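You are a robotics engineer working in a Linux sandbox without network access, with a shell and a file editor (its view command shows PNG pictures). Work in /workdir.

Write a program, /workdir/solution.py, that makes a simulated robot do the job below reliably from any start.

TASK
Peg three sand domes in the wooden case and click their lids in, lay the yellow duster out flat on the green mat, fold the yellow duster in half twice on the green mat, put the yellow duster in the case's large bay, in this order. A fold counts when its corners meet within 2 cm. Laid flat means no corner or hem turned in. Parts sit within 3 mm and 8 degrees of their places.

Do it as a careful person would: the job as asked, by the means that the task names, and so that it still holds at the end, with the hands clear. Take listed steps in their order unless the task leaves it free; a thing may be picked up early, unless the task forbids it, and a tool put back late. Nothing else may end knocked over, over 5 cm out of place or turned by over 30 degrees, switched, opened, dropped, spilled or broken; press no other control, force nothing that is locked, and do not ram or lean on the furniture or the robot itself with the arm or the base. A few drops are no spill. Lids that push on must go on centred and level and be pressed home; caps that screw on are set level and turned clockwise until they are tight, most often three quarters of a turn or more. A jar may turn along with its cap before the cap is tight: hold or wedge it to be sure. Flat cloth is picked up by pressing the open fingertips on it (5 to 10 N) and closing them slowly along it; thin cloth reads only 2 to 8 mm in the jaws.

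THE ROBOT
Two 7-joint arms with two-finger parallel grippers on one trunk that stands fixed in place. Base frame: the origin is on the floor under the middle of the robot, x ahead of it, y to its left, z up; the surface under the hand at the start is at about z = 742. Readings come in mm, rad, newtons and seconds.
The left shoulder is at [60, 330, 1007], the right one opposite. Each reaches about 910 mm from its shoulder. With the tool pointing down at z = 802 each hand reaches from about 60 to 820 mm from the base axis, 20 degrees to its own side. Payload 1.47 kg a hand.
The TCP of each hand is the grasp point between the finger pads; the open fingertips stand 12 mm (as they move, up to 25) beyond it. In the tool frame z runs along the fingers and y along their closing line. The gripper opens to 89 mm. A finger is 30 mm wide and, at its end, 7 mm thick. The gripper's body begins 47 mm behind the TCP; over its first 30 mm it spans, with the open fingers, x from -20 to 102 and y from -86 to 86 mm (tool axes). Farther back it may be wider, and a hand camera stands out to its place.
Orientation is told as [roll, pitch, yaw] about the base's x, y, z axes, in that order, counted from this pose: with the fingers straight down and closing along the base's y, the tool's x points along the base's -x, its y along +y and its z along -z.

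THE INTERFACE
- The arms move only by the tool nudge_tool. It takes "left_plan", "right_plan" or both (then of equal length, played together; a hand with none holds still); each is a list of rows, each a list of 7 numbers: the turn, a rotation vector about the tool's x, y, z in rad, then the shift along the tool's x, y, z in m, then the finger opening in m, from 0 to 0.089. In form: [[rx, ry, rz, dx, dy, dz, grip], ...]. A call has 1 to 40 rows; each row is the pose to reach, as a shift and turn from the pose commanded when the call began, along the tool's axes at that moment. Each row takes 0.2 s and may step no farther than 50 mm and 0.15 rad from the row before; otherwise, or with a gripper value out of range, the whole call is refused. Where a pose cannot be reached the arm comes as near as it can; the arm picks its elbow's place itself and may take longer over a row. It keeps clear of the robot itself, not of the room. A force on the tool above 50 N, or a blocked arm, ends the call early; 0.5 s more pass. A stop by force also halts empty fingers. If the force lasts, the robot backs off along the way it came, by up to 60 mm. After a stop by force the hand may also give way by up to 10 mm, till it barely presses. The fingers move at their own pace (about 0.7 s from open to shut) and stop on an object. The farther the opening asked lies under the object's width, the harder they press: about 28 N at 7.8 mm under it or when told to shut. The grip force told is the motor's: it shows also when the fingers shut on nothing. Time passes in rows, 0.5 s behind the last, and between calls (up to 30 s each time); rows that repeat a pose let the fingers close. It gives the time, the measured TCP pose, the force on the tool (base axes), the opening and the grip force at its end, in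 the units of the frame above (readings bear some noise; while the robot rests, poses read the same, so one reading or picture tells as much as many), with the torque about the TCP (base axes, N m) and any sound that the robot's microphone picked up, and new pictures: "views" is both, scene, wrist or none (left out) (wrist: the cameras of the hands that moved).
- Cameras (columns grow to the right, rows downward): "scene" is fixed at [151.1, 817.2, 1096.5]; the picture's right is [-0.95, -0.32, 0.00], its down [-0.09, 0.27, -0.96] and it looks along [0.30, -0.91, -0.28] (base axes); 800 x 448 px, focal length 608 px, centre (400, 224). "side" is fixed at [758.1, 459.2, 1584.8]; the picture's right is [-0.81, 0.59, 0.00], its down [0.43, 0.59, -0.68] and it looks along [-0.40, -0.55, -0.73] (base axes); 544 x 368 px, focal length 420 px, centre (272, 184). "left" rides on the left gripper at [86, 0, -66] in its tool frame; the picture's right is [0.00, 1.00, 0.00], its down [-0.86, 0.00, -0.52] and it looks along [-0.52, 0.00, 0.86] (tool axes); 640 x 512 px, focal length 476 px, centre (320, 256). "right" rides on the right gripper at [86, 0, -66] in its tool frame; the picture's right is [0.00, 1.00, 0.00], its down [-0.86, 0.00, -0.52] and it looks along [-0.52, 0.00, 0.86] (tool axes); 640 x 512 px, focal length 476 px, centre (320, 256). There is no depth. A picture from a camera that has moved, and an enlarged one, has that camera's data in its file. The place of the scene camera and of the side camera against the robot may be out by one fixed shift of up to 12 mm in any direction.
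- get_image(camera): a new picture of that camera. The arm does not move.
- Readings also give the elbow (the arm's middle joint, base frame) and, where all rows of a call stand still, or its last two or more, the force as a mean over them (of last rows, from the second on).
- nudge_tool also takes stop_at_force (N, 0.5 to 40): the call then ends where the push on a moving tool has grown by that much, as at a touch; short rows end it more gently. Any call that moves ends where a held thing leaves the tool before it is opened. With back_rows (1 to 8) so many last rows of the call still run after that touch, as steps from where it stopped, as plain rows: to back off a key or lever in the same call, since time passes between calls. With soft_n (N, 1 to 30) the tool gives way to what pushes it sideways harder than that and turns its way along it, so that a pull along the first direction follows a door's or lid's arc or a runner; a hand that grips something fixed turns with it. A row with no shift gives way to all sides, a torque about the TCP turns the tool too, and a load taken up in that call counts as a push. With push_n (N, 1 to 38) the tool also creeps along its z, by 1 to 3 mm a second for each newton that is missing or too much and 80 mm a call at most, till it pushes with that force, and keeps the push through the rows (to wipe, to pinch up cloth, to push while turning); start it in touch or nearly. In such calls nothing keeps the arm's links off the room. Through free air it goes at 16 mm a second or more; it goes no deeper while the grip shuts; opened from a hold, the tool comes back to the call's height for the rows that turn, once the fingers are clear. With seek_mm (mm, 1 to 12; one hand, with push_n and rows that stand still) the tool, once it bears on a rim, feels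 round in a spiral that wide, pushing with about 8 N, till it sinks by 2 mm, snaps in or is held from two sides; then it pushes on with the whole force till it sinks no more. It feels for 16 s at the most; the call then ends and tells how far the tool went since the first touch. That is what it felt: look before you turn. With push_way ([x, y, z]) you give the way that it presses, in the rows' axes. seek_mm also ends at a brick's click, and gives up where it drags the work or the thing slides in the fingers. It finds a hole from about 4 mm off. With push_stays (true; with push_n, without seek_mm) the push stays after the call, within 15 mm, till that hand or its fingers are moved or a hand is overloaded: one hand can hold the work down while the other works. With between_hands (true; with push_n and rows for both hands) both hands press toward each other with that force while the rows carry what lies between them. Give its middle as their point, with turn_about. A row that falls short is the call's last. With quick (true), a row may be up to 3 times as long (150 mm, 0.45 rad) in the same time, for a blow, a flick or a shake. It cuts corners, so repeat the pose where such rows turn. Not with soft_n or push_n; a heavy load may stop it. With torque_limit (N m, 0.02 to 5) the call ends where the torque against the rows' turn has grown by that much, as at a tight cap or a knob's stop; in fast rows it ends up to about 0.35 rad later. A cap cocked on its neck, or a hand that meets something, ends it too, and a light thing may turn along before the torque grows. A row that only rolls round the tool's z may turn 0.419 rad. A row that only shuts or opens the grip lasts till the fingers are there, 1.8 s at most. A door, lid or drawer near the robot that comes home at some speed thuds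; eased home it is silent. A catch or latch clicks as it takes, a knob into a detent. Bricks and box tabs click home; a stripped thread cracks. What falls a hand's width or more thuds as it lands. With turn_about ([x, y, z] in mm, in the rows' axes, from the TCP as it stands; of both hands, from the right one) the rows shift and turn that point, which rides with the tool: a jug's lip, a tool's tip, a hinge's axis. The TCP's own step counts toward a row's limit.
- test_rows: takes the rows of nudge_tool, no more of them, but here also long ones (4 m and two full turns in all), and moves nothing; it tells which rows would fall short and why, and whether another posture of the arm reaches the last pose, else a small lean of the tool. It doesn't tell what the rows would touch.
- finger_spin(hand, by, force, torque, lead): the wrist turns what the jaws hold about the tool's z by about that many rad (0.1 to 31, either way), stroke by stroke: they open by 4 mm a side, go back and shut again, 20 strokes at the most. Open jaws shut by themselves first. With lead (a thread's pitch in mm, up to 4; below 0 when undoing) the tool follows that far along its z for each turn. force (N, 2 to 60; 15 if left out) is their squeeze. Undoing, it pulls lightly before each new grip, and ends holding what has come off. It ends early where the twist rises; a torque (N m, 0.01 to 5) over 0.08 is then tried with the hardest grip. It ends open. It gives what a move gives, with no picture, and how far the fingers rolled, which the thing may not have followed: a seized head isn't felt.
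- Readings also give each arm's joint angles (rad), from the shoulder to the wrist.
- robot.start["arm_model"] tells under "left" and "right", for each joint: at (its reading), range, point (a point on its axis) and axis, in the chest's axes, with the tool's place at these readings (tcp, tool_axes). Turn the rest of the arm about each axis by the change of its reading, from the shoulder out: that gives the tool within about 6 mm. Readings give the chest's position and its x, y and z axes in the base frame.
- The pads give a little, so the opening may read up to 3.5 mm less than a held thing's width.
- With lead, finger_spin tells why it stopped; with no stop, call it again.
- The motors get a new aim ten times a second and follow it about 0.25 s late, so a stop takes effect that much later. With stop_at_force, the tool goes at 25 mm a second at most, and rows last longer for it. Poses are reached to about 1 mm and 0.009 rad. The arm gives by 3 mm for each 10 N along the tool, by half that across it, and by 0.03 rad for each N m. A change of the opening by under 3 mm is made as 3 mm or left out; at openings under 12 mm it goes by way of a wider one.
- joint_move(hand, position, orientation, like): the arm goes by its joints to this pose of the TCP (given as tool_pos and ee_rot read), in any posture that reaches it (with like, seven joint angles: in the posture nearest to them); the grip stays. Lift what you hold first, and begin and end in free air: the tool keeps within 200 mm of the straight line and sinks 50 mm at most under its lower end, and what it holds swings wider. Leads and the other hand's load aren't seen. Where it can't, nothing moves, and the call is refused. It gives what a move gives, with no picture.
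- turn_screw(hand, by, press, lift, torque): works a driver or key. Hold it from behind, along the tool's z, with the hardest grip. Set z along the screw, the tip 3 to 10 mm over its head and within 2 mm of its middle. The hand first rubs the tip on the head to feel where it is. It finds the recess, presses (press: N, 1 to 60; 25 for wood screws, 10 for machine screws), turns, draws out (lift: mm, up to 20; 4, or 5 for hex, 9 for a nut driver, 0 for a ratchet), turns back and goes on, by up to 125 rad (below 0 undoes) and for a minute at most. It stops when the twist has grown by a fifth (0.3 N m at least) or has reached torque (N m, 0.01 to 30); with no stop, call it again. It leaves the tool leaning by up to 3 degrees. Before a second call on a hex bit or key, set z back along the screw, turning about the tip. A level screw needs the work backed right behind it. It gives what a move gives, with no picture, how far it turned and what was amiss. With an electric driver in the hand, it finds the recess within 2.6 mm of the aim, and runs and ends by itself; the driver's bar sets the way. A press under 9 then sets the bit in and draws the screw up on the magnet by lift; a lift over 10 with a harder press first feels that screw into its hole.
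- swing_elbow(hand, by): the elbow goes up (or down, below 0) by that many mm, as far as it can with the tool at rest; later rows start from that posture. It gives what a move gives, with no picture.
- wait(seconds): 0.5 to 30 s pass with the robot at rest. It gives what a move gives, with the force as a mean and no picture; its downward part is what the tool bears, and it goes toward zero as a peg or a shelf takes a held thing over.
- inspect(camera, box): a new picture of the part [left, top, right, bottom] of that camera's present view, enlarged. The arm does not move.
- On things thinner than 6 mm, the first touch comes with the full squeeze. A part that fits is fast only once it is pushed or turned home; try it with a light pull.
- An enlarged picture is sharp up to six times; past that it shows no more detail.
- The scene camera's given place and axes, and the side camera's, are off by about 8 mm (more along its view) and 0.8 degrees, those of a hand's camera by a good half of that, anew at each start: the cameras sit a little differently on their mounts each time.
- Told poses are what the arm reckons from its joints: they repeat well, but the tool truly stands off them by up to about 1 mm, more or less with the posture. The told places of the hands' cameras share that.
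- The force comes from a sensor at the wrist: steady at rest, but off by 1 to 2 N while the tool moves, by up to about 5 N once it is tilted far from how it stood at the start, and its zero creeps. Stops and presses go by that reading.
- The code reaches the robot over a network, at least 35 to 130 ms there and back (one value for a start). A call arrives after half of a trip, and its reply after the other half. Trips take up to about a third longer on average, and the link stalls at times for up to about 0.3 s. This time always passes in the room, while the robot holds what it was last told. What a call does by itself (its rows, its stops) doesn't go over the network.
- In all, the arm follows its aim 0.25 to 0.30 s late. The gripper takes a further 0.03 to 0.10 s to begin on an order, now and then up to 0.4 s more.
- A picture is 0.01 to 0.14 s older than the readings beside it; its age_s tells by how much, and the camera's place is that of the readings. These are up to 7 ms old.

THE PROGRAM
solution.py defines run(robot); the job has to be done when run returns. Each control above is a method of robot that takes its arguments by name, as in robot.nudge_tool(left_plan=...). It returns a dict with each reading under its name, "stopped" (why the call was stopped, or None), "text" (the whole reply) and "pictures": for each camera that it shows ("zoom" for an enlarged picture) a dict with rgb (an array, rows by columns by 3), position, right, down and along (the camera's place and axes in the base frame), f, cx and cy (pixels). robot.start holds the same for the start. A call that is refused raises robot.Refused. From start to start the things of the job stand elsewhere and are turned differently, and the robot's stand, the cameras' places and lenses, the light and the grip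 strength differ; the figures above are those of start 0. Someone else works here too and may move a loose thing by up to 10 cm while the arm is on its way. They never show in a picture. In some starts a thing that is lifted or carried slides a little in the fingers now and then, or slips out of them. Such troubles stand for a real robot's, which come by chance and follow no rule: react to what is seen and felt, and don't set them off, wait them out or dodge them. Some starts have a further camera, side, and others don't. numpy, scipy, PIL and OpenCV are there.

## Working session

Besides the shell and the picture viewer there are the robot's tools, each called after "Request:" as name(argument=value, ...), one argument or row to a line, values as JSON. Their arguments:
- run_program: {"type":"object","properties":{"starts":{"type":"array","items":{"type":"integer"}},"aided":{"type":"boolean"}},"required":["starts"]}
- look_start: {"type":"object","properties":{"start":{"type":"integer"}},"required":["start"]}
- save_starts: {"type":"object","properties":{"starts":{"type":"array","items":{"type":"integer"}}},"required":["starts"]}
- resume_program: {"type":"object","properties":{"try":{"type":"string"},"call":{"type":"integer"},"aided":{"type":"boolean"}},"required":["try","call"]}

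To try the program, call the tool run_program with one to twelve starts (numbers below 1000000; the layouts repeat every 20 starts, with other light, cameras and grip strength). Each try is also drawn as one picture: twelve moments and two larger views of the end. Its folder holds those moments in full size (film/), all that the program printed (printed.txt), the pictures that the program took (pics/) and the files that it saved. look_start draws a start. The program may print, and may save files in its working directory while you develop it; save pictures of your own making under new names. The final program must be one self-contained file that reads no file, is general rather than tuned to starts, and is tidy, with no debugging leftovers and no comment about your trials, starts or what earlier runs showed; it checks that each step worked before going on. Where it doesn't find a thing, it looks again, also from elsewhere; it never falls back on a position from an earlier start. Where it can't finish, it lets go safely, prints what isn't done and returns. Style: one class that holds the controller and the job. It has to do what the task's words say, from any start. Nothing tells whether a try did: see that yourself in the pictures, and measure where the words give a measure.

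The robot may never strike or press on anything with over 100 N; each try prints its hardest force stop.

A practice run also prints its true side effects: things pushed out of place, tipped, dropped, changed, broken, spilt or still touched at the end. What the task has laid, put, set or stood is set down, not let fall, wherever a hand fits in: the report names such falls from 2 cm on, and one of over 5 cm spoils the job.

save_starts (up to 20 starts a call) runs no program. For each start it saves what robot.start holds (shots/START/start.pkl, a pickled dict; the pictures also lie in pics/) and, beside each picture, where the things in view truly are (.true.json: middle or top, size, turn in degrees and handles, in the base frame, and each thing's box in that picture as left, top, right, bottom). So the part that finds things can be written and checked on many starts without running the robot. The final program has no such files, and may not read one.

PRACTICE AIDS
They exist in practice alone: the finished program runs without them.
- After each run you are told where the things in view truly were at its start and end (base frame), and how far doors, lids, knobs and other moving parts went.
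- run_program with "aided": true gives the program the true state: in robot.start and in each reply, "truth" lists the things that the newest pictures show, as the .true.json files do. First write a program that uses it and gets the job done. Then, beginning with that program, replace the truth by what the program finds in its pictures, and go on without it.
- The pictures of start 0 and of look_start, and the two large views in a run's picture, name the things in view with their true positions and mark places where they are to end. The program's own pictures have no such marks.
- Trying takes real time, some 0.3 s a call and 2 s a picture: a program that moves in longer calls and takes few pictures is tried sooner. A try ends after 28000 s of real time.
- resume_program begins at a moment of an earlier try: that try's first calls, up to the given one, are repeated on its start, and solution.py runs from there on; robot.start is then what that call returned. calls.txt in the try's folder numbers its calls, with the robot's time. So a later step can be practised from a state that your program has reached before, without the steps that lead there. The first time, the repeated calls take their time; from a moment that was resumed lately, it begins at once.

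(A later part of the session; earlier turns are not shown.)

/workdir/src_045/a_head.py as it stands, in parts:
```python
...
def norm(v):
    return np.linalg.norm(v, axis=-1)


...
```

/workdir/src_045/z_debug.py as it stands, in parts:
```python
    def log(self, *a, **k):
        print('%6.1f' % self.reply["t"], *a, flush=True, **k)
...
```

View /workdir/tmp/a.png

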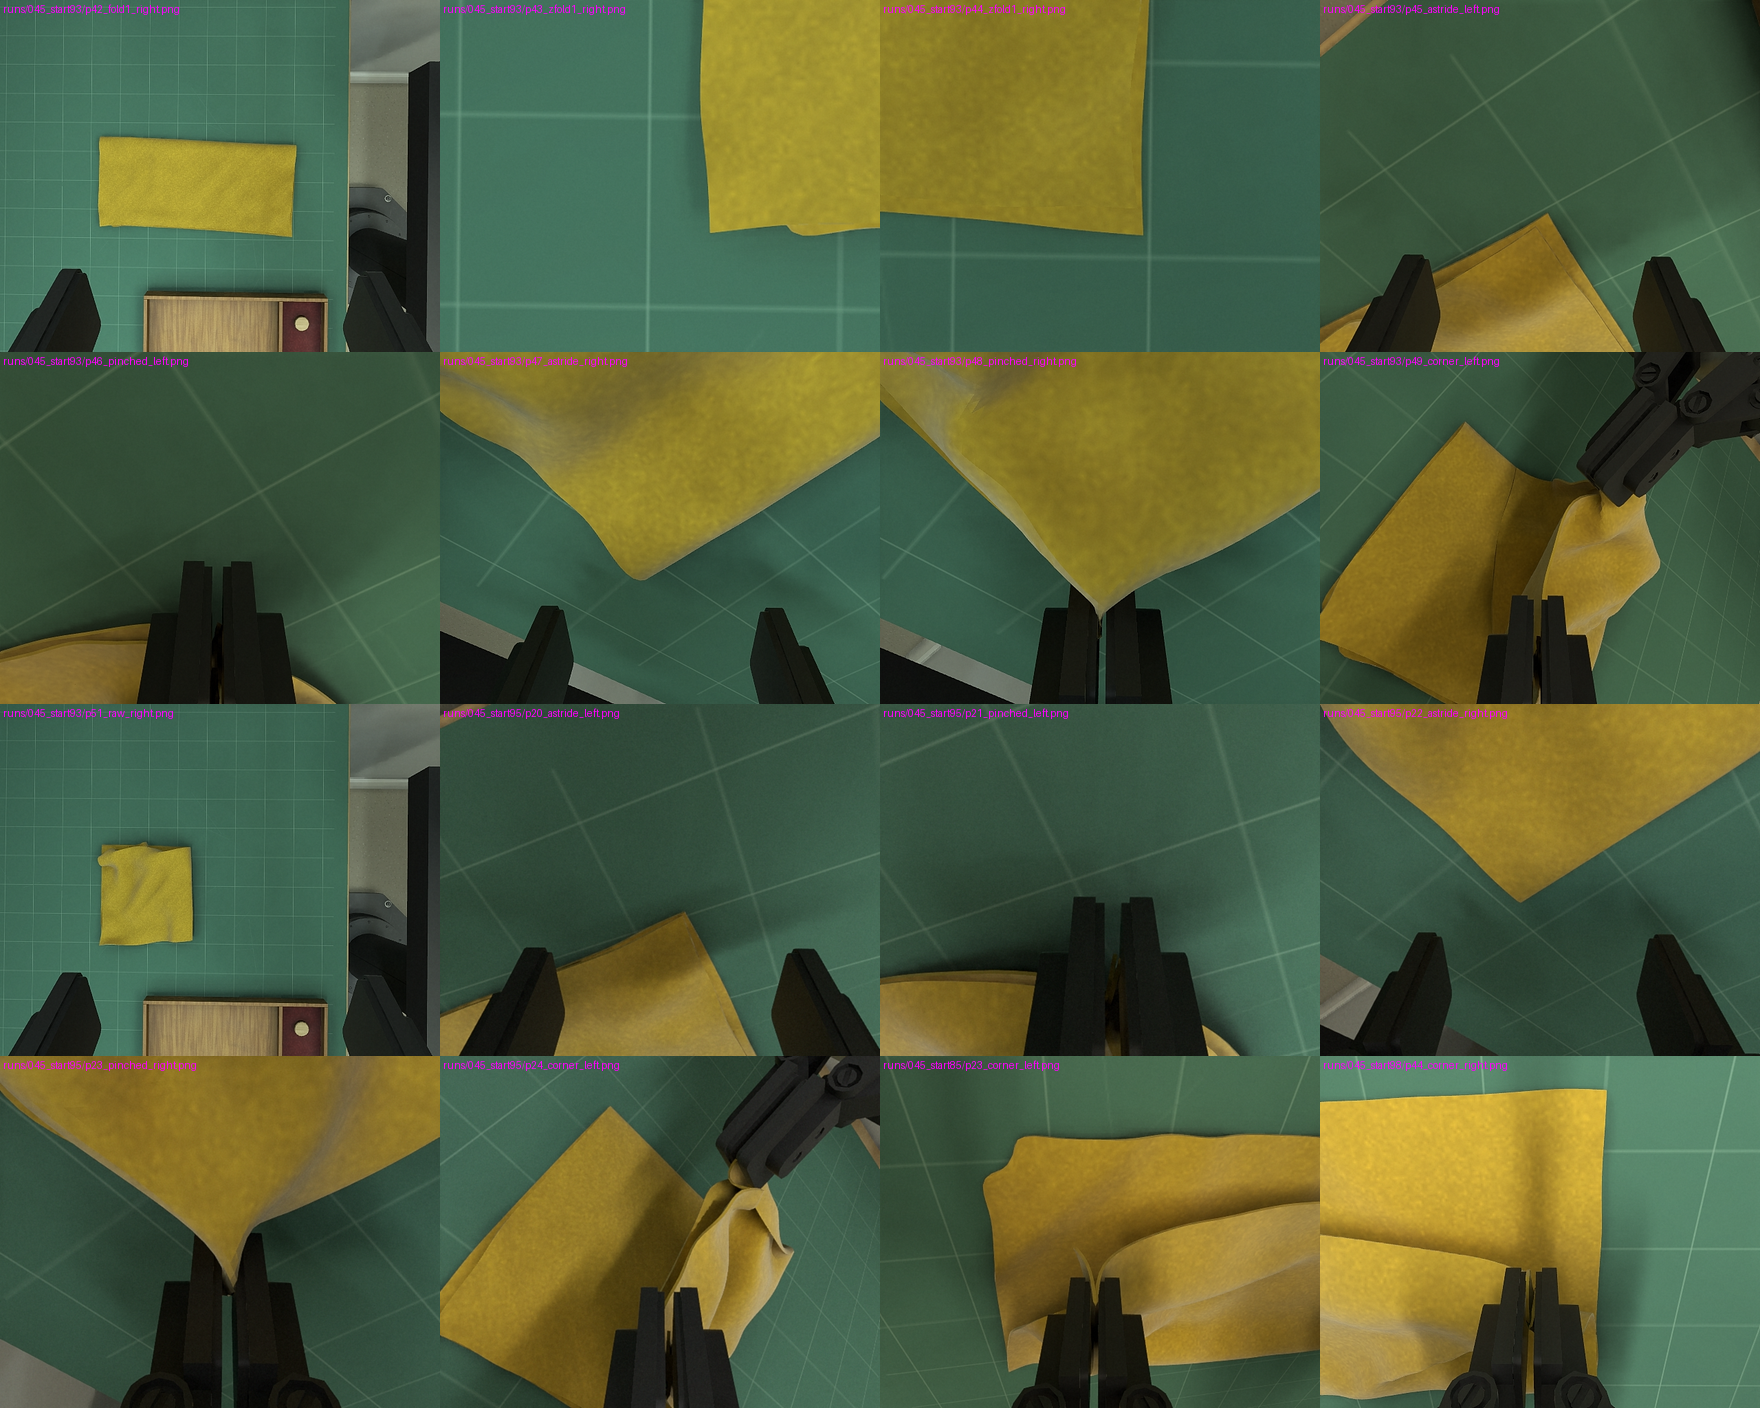

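```bash
cd /workdir; cat > tools/f1b.py <<'E'
import sys,re,glob,numpy as np
for f in sorted(glob.glob('/workdir/runs/%s*/log.txt'%sys.argv[1])):
    for l in open(f):
        if 'ROUND after' in l: fl=l.split()[3]
        m=re.search(r'corners \[.*\] (\d+) \{.*array\(\[(.*)\]\).*array\(\[(.*)\]\)',l)
        if m: a,b=(np.array(eval(m[i])) for i in (2,3)); low=round(np.linalg.norm(a-b)-int(m[1]))
        m=re.search(r'FOLDED fold1 .* over (.*)',l)
        if m: F=m[1].replace('.0','')
        m=re.search(r'GAPS (released|fold1) (\[\[.*\]\]) near',l)
        if m:
            c=np.array(eval(m[2])); c=c[np.argsort(c[:,0])]
            d=[]
            for p in (c[:2],c[2:]):
                p=p[np.argsort(p[:,2])]; d.append((p[1]-p[0])[:2].tolist()+p[:,2].tolist())
            if m[1]=='released': R=d
            else: print(f[-10:-8],'flaw',fl,'low',low,'rel',R,'->',d,F)
E
python3 tools/f1b.py 045 | sed 's/, /,/g'
```

```text
80 flaw 4 low -2 rel [[6,1,1,5],[6,-2,3,7]] -> [[3,-5,1,7],[1,0,2,8]] [[5,-3],[1,-3]] wavy 5 blunt [1,2,5,6] skew 7 rucks 0
80 flaw 3 low -2 rel [[10,7,1,2],[5,-2,1,5]] -> [[2,0,1,2],[6,-4,1,4]] [[4,1],[1,-5]] wavy 6 blunt [3,1,3,6] skew 10 rucks 0
80 flaw 8 low 1 rel [[2,16,1,3],[15,10,4,4]] -> [[-18,9,1,8],[0,-6,4,5]] [[2,-1],[-2,-2]] wavy 3 blunt [2,2,3,4] skew 10 rucks 0
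82 flaw 3 low 3 rel [[2,7,1,2],[1,0,1,5]] -> [[9,12,1,2],[-2,4,1,3]] [[8,-1],[-0,-4]] wavy 6 blunt [6,7,4,4] skew 11 rucks 0
82 flaw 7 low 9 rel [[4,2,1,4],[-8,-1,1,4]] -> [[6,6,1,1],[-10,6,1,4]] [[6,2],[-3,-1]] wavy 7 blunt [2,2,5,5] skew 4 rucks 0
83 flaw 5 low 3 rel [[9,5,1,4],[-1,2,4,6]] -> [[-1,-2,1,5],[-2,2,7,9]] [[5,-5],[1,-1]] wavy 5 blunt [1,2,4,3] skew 15 rucks 0
83 flaw 5 low -1 rel [[10,6,1,2],[-16,6,1,7]] -> [[1,4,1,1],[-1,4,1,7]] [[9,1],[-4,-2]] wavy 10 blunt [10,10,3,3] skew 15 rucks 375
83 flaw 5 low -1 rel [[10,6,1,2],[-16,6,1,7]] -> [[-1,4,1,2],[-6,3,1,7]] [[4,-0],[-3,-8]] wavy 5 blunt [3,0,2,1] skew 27 rucks 0
85 flaw 7 low 6 rel [[8,-2,4,13],[2,-5,1,9]] -> [[4,-6,3,12],[3,-3,1,5]] [[6,4],[-3,-3]] wavy 4 blunt [1,2,3,4] skew 7 rucks 0
86 flaw 5 low -2 rel [[39,-21,1,2],[7,-2,3,3]] -> [[35,-15,1,3],[2,1,1,2]] [[5,2],[-2,-3]] wavy 4 blunt [1,3,2,5] skew 7 rucks 485
86 flaw 5 low -2 rel [[39,-21,1,2],[7,-2,3,3]] -> [[18,-8,1,3],[5,0,3,3]] [[1,-5],[-1,-8]] wavy 4 blunt [4,0,2,2] skew 22 rucks 0
89 flaw 6 low -8 rel [[3,5,1,2],[-4,4,6,7]] -> [[4,0,1,3],[3,4,4,6]] [[5,5],[-0,-1]] wavy 6 blunt [2,2,2,5] skew 3 rucks 0
91 flaw 7 low 8 rel [[2,2,2,4],[-4,-9,1,3]] -> [[12,7,1,2],[24,-18,1,1]] [[8,9],[-4,-3]] wavy 13 blunt [2,0,1,16] skew 3 rucks 0
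93 flaw 4 low 1 rel [[9,6,1,1],[-6,1,1,4]] -> [[10,7,1,1],[-10,7,1,4]] [[7,6],[0,-1]] wavy 5 blunt [2,3,4,7] skew 10 rucks 0
93 flaw 4 low 1 rel [[1,-9,1,3],[11,11,1,8]] -> [[2,-7,1,3],[14,15,1,10]] [[9,2],[-5,-2]] wavy 5 blunt [1,4,2,2] skew 5 rucks 0
95 flaw 6 low 8 rel [[-1,-2,1,2],[-16,-9,2,3]] -> [[0,-1,1,3],[-7,0,1,5]] [[4,2],[2,-3]] wavy 4 blunt [1,1,3,2] skew 5 rucks 0
95 flaw 5 low 6 rel [[-5,0,1,2],[-9,-3,1,3]] -> [[-6,-5,1,3],[11,0,1,1]] [[6,7],[-0,-6]] wavy 3 blunt [3,2,2,3] skew 8 rucks 0
97 flaw 7 low 6 rel [[2,2,5,6],[-7,3,2,4]] -> [[1,-2,4,6],[-6,2,2,4]] [[6,-2],[1,-4]] wavy 5 blunt [1,2,3,5] skew 6 rucks 0
97 flaw 6 low 1 rel [[-6,-3,6,8],[2,-6,2,13]] -> [[2,4,8,9],[-2,4,2,14]] [[2,2],[1,-6]] wavy 6 blunt [2,2,1,8] skew 7 rucks 0
98 flaw 3 low 2 rel [[2,2,5,6],[-5,-1,2,3]] -> [[2,2,5,6],[-4,3,4,5]] [[4,-2],[-1,-2]] wavy 5 blunt [1,2,4,6] skew 6 rucks 0
98 flaw 7 low 7 rel [[7,2,3,3],[-5,1,1,3]] -> [[-2,-2,1,2],[4,-4,1,1]] [[3,-0],[-8,-2]] wavy 7 blunt [3,6,5,4] skew 14 rucks 0
```

```bash
cd /workdir; cat src/c_vision.py; sed -n 244,282p src/e_cloth.py | grep -v '#dbg'
```

```text
    # ------------------------------------------------------------------ pictures

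    def picture(self, hand, name=None, box=None):
        """A picture of a hand's camera, or an enlarged part of it, with the camera's true place."""
        if box is None:
            reply = self.robot.get_image(camera=hand)
            self.truth = reply.get('truth', self.truth)  #dbg
            told = reply['pictures'][hand]
        else:
            told = self.robot.inspect(camera=hand, box=box)['pictures']['zoom']
        pic = {k: np.array(told[k], float) for k in ('position', 'right', 'down', 'along', 'f')}
        pic.update(rgb=np.asarray(told['rgb']), cx=told['cx'] - 0.5, cy=told['cy'] - 0.5, hand=hand)
        if box is None:
            self.lenses[hand] = pic['f'], pic['cx'], pic['cy'], *pic['rgb'].shape[1::-1]
        pic = self.mounted(pic, self.mounts[hand])
        if name: self.keep(pic, name + '_' + hand)  #dbg
        return pic

    def zoom(self, hand, aim, half, name=None):
        """An enlarged picture of all that lies within half of aim."""
        f, cx, cy, width, height = self.lenses[hand]
        x, y, z = (aim - self.read(hand, 'tool_pos')) @ self.tool_axes(hand) - CAMERA
        down, along = -x * np.cos(CAMERA_TILT) - z * np.sin(CAMERA_TILT), z * np.cos(CAMERA_TILT) - x * np.sin(CAMERA_TILT)
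        size = np.minimum(np.array([1.25, 1]) * half * f / along, [width / 2, height / 2])
        middle = np.clip([cx + f * y / along, cy + f * down / along], size, [width, height] - size)
        return self.picture(hand, name, [int(v) for v in (*(middle - size), *(middle + size))])

    @staticmethod
    def mounted(pic, error):
        """The picture with its camera shifted (mm) and turned (mrad) along the camera's own axes."""
        axes = np.stack([pic['right'], pic['down'], pic['along']], 1)
        right, down, along = (axes @ Rotation.from_rotvec(error[3:] / 1000).as_matrix()).T
        return dict(pic, position=pic['position'] + axes @ error[:3], right=right, down=down, along=along)

    @staticmethod
    def tints(pic, blur=1.0):
        """How much redder and bluer than the mat each pixel is, and its log brightness against the mat's."""
        log = np.log(cv2.GaussianBlur(pic['rgb'].astype(np.float32), (0, 0), blur) + 3)
        red, blue = log[..., 0] - log[..., 1], log[..., 2] - log[..., 1]
        lit = log[..., 1] > np.log(35)
        mat = lit & (red < np.percentile(red[lit], 4) + 0.12)
        return red - np.median(red[mat]), blue - np.median(blue[mat]), log[..., 1] - np.median(log[..., 1][mat])

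    def duster_mask(self, pic):
        red, blue, _ = self.tints(pic)
        yellow = ((blue < -0.33) & (red > 0.25) & (red < 0.62 - 0.08 * blue)).astype(np.uint8)
        count, labels = cv2.connectedComponents(cv2.morphologyEx(yellow, cv2.MORPH_OPEN, np.ones((6, 6), np.uint8)))
        deep = np.bincount(labels[(blue < -0.65) & (labels > 0)], minlength=count)
        if deep.max() < 300:
            return None
        mask = (labels == deep.argmax()).astype(np.uint8)
        rim = yellow | ((blue < -0.08) & (red > 0.42) & (red < 0.6))
        for _ in range(7):
            mask = cv2.dilate(mask, np.ones((3, 3), np.uint8)) & rim
        return cv2.morphologyEx(mask, cv2.MORPH_CLOSE, np.ones((3, 3), np.uint8))

    def duster_shape(self, pic, z=TABLE + 2):
        """The duster's outline seen from above, in steps of 2 mm anticlockwise, with its tips."""
        mask = self.duster_mask(pic)
        if mask is None:
            return None
        pixels = max(cv2.findContours(mask, cv2.RETR_EXTERNAL, cv2.CHAIN_APPROX_NONE)[0], key=cv2.contourArea)[:, 0]
        points = on_plane(pic, pixels, z)[:, :2]
        points = sum(np.roll(points, k, 0) for k in (-1, 0, 1)) / 3
        area = cv2.contourArea(points.astype(np.float32), True)
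        ring = np.r_[points, points[:1]][::1 if area > 0 else -1]
        run = np.r_[0, np.cumsum(norm(np.diff(ring, axis=0)))]
        line = np.stack([np.interp(np.arange(0, run[-1] - 1, 2.0), run, ring[:, k]) for k in (0, 1)], 1)
        cut = ~self.in_view(pic, pixels)
        return SimpleNamespace(line=line, area=abs(area), centre=line.mean(0), tips=self.tips(line),
                               cut=points[cut].mean(0) if cut.sum() > 3 else None, rucks=self.rucks(pic, mask, z))

    @staticmethod
    def rucks(pic, mask, z):
        """The places well within the duster's outline where its shading shows a ridge or the edge of a layer."""
        scale = pic['f'] * -pic['along'][2] / (pic['position'][2] - z)
        shade = cv2.GaussianBlur(np.log(pic['rgb'][..., :2].astype(np.float32).mean(2) + 3), (0, 0), 1.6 * scale)
        slope = np.hypot(cv2.Sobel(shade, -1, 1, 0), cv2.Sobel(shade, -1, 0, 1)) / 8 * scale
        steep = (slope > max(0.026, 6 * np.median(slope[mask > 0]))) & (cv2.distanceTransform(mask, cv2.DIST_L2, 5) > 17 * scale)
        return on_plane(pic, np.argwhere(steep & (steep.sum() > 20 * scale ** 2))[:, ::-1], z)[:, :2]

    @staticmethod
    def in_view(pic, pixels):
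        """Which pixels of a hand camera lie clear of the picture's border and of the open fingers."""
        height, width = pic['rgb'].shape[:2]
        u, v = pixels[..., 0], pixels[..., 1]
        x, y = abs(u - pic['cx']) / pic['f'], (v - pic['cy']) / pic['f']
        return (u > 1) & (v > 1) & (u < width - 2) & (v < height - 2) & ~((y > 0.225) & (x > np.maximum(0.46 - 0.35 * (y - 0.225), 0.39)))

    @staticmethod
    def tips(line):
        """The outline's sharp bends, each with its two straight edges and how well it passes for a real corner."""
        count = len(line)
        before, after = np.roll(line, 14, 0) - line, np.roll(line, -14, 0) - line
        angles = np.arctan2(cross(after, before), (before * after).sum(1)) % (2 * np.pi)
        least = np.min([np.roll(angles, k) for k in range(-8, 9)], 0)
        found = []
        for i in np.flatnonzero((angles < 2.4) & (angles <= least)):
            edges = []
            for way in (1, -1):
                points = line[(i + way * np.arange(3, min(170, count // 2))) % count]
                n = 8
                while n < len(points) and abs(cross(points[:n] - points[0], unit(points[n] - points[0]))).max() < 2.5 + 0.02 * n:
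                    n += 1
                near = points[:max(8, min(n - 4, 35))]
                along = np.linalg.svd(near - near.mean(0))[2][0]
                edges.append(SimpleNamespace(through=near.mean(0), length=2.0 * n + 4, points=points,
                                             along=along * np.sign(along @ (near[-1] - near[0]))))
            a, b = edges
            angle = np.arctan2(cross(a.along, b.along), a.along @ b.along) % (2 * np.pi)
            corner = line[i]
            if abs(angle - np.pi / 2) < 0.7:
                corner = a.through + a.along * cross(b.through - a.through, b.along) / cross(a.along, b.along)
            blunt = norm(line - corner).min()
            real = (np.exp(-((angle - np.pi / 2) / 0.22) ** 2 - (max(blunt - 3, 0) / 4) ** 2)
                    * min(1, min(a.length, b.length) / 60))
            found.append(SimpleNamespace(index=i, point=line[i], corner=corner, angle=angles[i], edges=edges, real=real,
                                         blunt=blunt, inward=unit(unit(before[i]) + unit(after[i]))))
        return found

    def square_of(self, shape):
        """The four-sided figure that the outline follows: its corners, and how far the outline leaves it."""
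        corners = cv2.boxPoints(cv2.minAreaRect(shape.line.astype(np.float32))).astype(float)
        corners = corners[::1 if cross(corners[1] - corners[0], corners[2] - corners[1]) > 0 else -1]
        for _ in range(2):
            along = unit(np.roll(corners, -1, 0) - corners)
            inside = cross(along, shape.line[:, None] - corners)
            sides = []
            for k in range(4):
                points = shape.line[abs(inside).argmin(1) == k]
                if len(points) < 20:
                    return None
                x = cv2.fitLine(points.astype(np.float32), cv2.DIST_HUBER, 0, 0.01, 0.01)[:, 0].astype(float)
                sides.append((x[2:], x[:2]))
            if any(abs(cross(sides[k - 1][1], sides[k][1])) < 0.5 for k in range(4)):
                return None
            corners = np.array([p + u * cross(q - p, v) / cross(u, v) for (p, u), (q, v) in zip(sides, np.roll(sides, 1, 0))])
        inside = cross(unit(np.roll(corners, -1, 0) - corners), shape.line[:, None] - corners)
        return SimpleNamespace(line=shape.line, rucks=shape.rucks, corners=corners, centre=corners.mean(0),
                               sides=norm(np.roll(corners, -1, 0) - corners),
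                               wavy=abs(inside).min(1).max(), blunt=norm(shape.line[:, None] - corners).min(0),
                               skew=abs(norm(corners[0] - corners[2]) - norm(corners[1] - corners[3])))

        held = {h: spots[h].shut for h in HANDS}
        near = norm(held['left'] - held['right'])
        choices = {}
        for h in HANDS:
            choices[h] = []
            for pose in self.pinch_poses(h, spots[h]):
                way = [pose]
                for part, span in enumerate((near, max(near, lay.longest - 8)) if lay else ()):
                    way += self.pair_way(h, pose.attitude[0], self.stations(held, lay, span)[part], span)
                if max(p.lack for p in way) < 15:
                    choices[h].append((pose.cost + np.mean([p.cost for p in way]), way))
        best = None
        for (left_cost, left), (right_cost, right) in itertools.product(*choices.values()):
            gap = min(self.arms_gap(a, b) for a, b in zip(left, right))
            cost = left_cost + right_cost + max(20 - gap, 0) / 20
            if gap > -2 and (best is None or cost < best.cost):
                best = SimpleNamespace(cost=cost, gap=gap, spots=spots, lay=lay, ways={'left': left, 'right': right})
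        return best

    def lay_by_two(self, plan, slack=1.0):
        """Pinches, hangs the duster taut between the hands and drags it down onto its place."""
        spots, lay = plan.spots, plan.lay
        self.pinch(spots, plan.ways)
        yaws = {h: plan.ways[h][0].attitude[0] for h in HANDS}
        held = {h: self.fingertip(h)[:2] for h in HANDS}
        span = norm(held['left'] - held['right']) - slack

        def follow(stations, **options):
            self.carry_cloth({h: self.pair_way(h, yaws[h], stations, span) for h in HANDS}, **options)

        up = self.stations(held, lay, max(span, lay.longest - 40))[0]
        follow(up, step=40, hold=1)
        if lay.longest > span:
            slack, span = span, lay.longest
            follow(up[-1:], stop_at_force=2.5)
            span = max(slack, norm(self.fingertip('left') - self.fingertip('right')) - 8)
```

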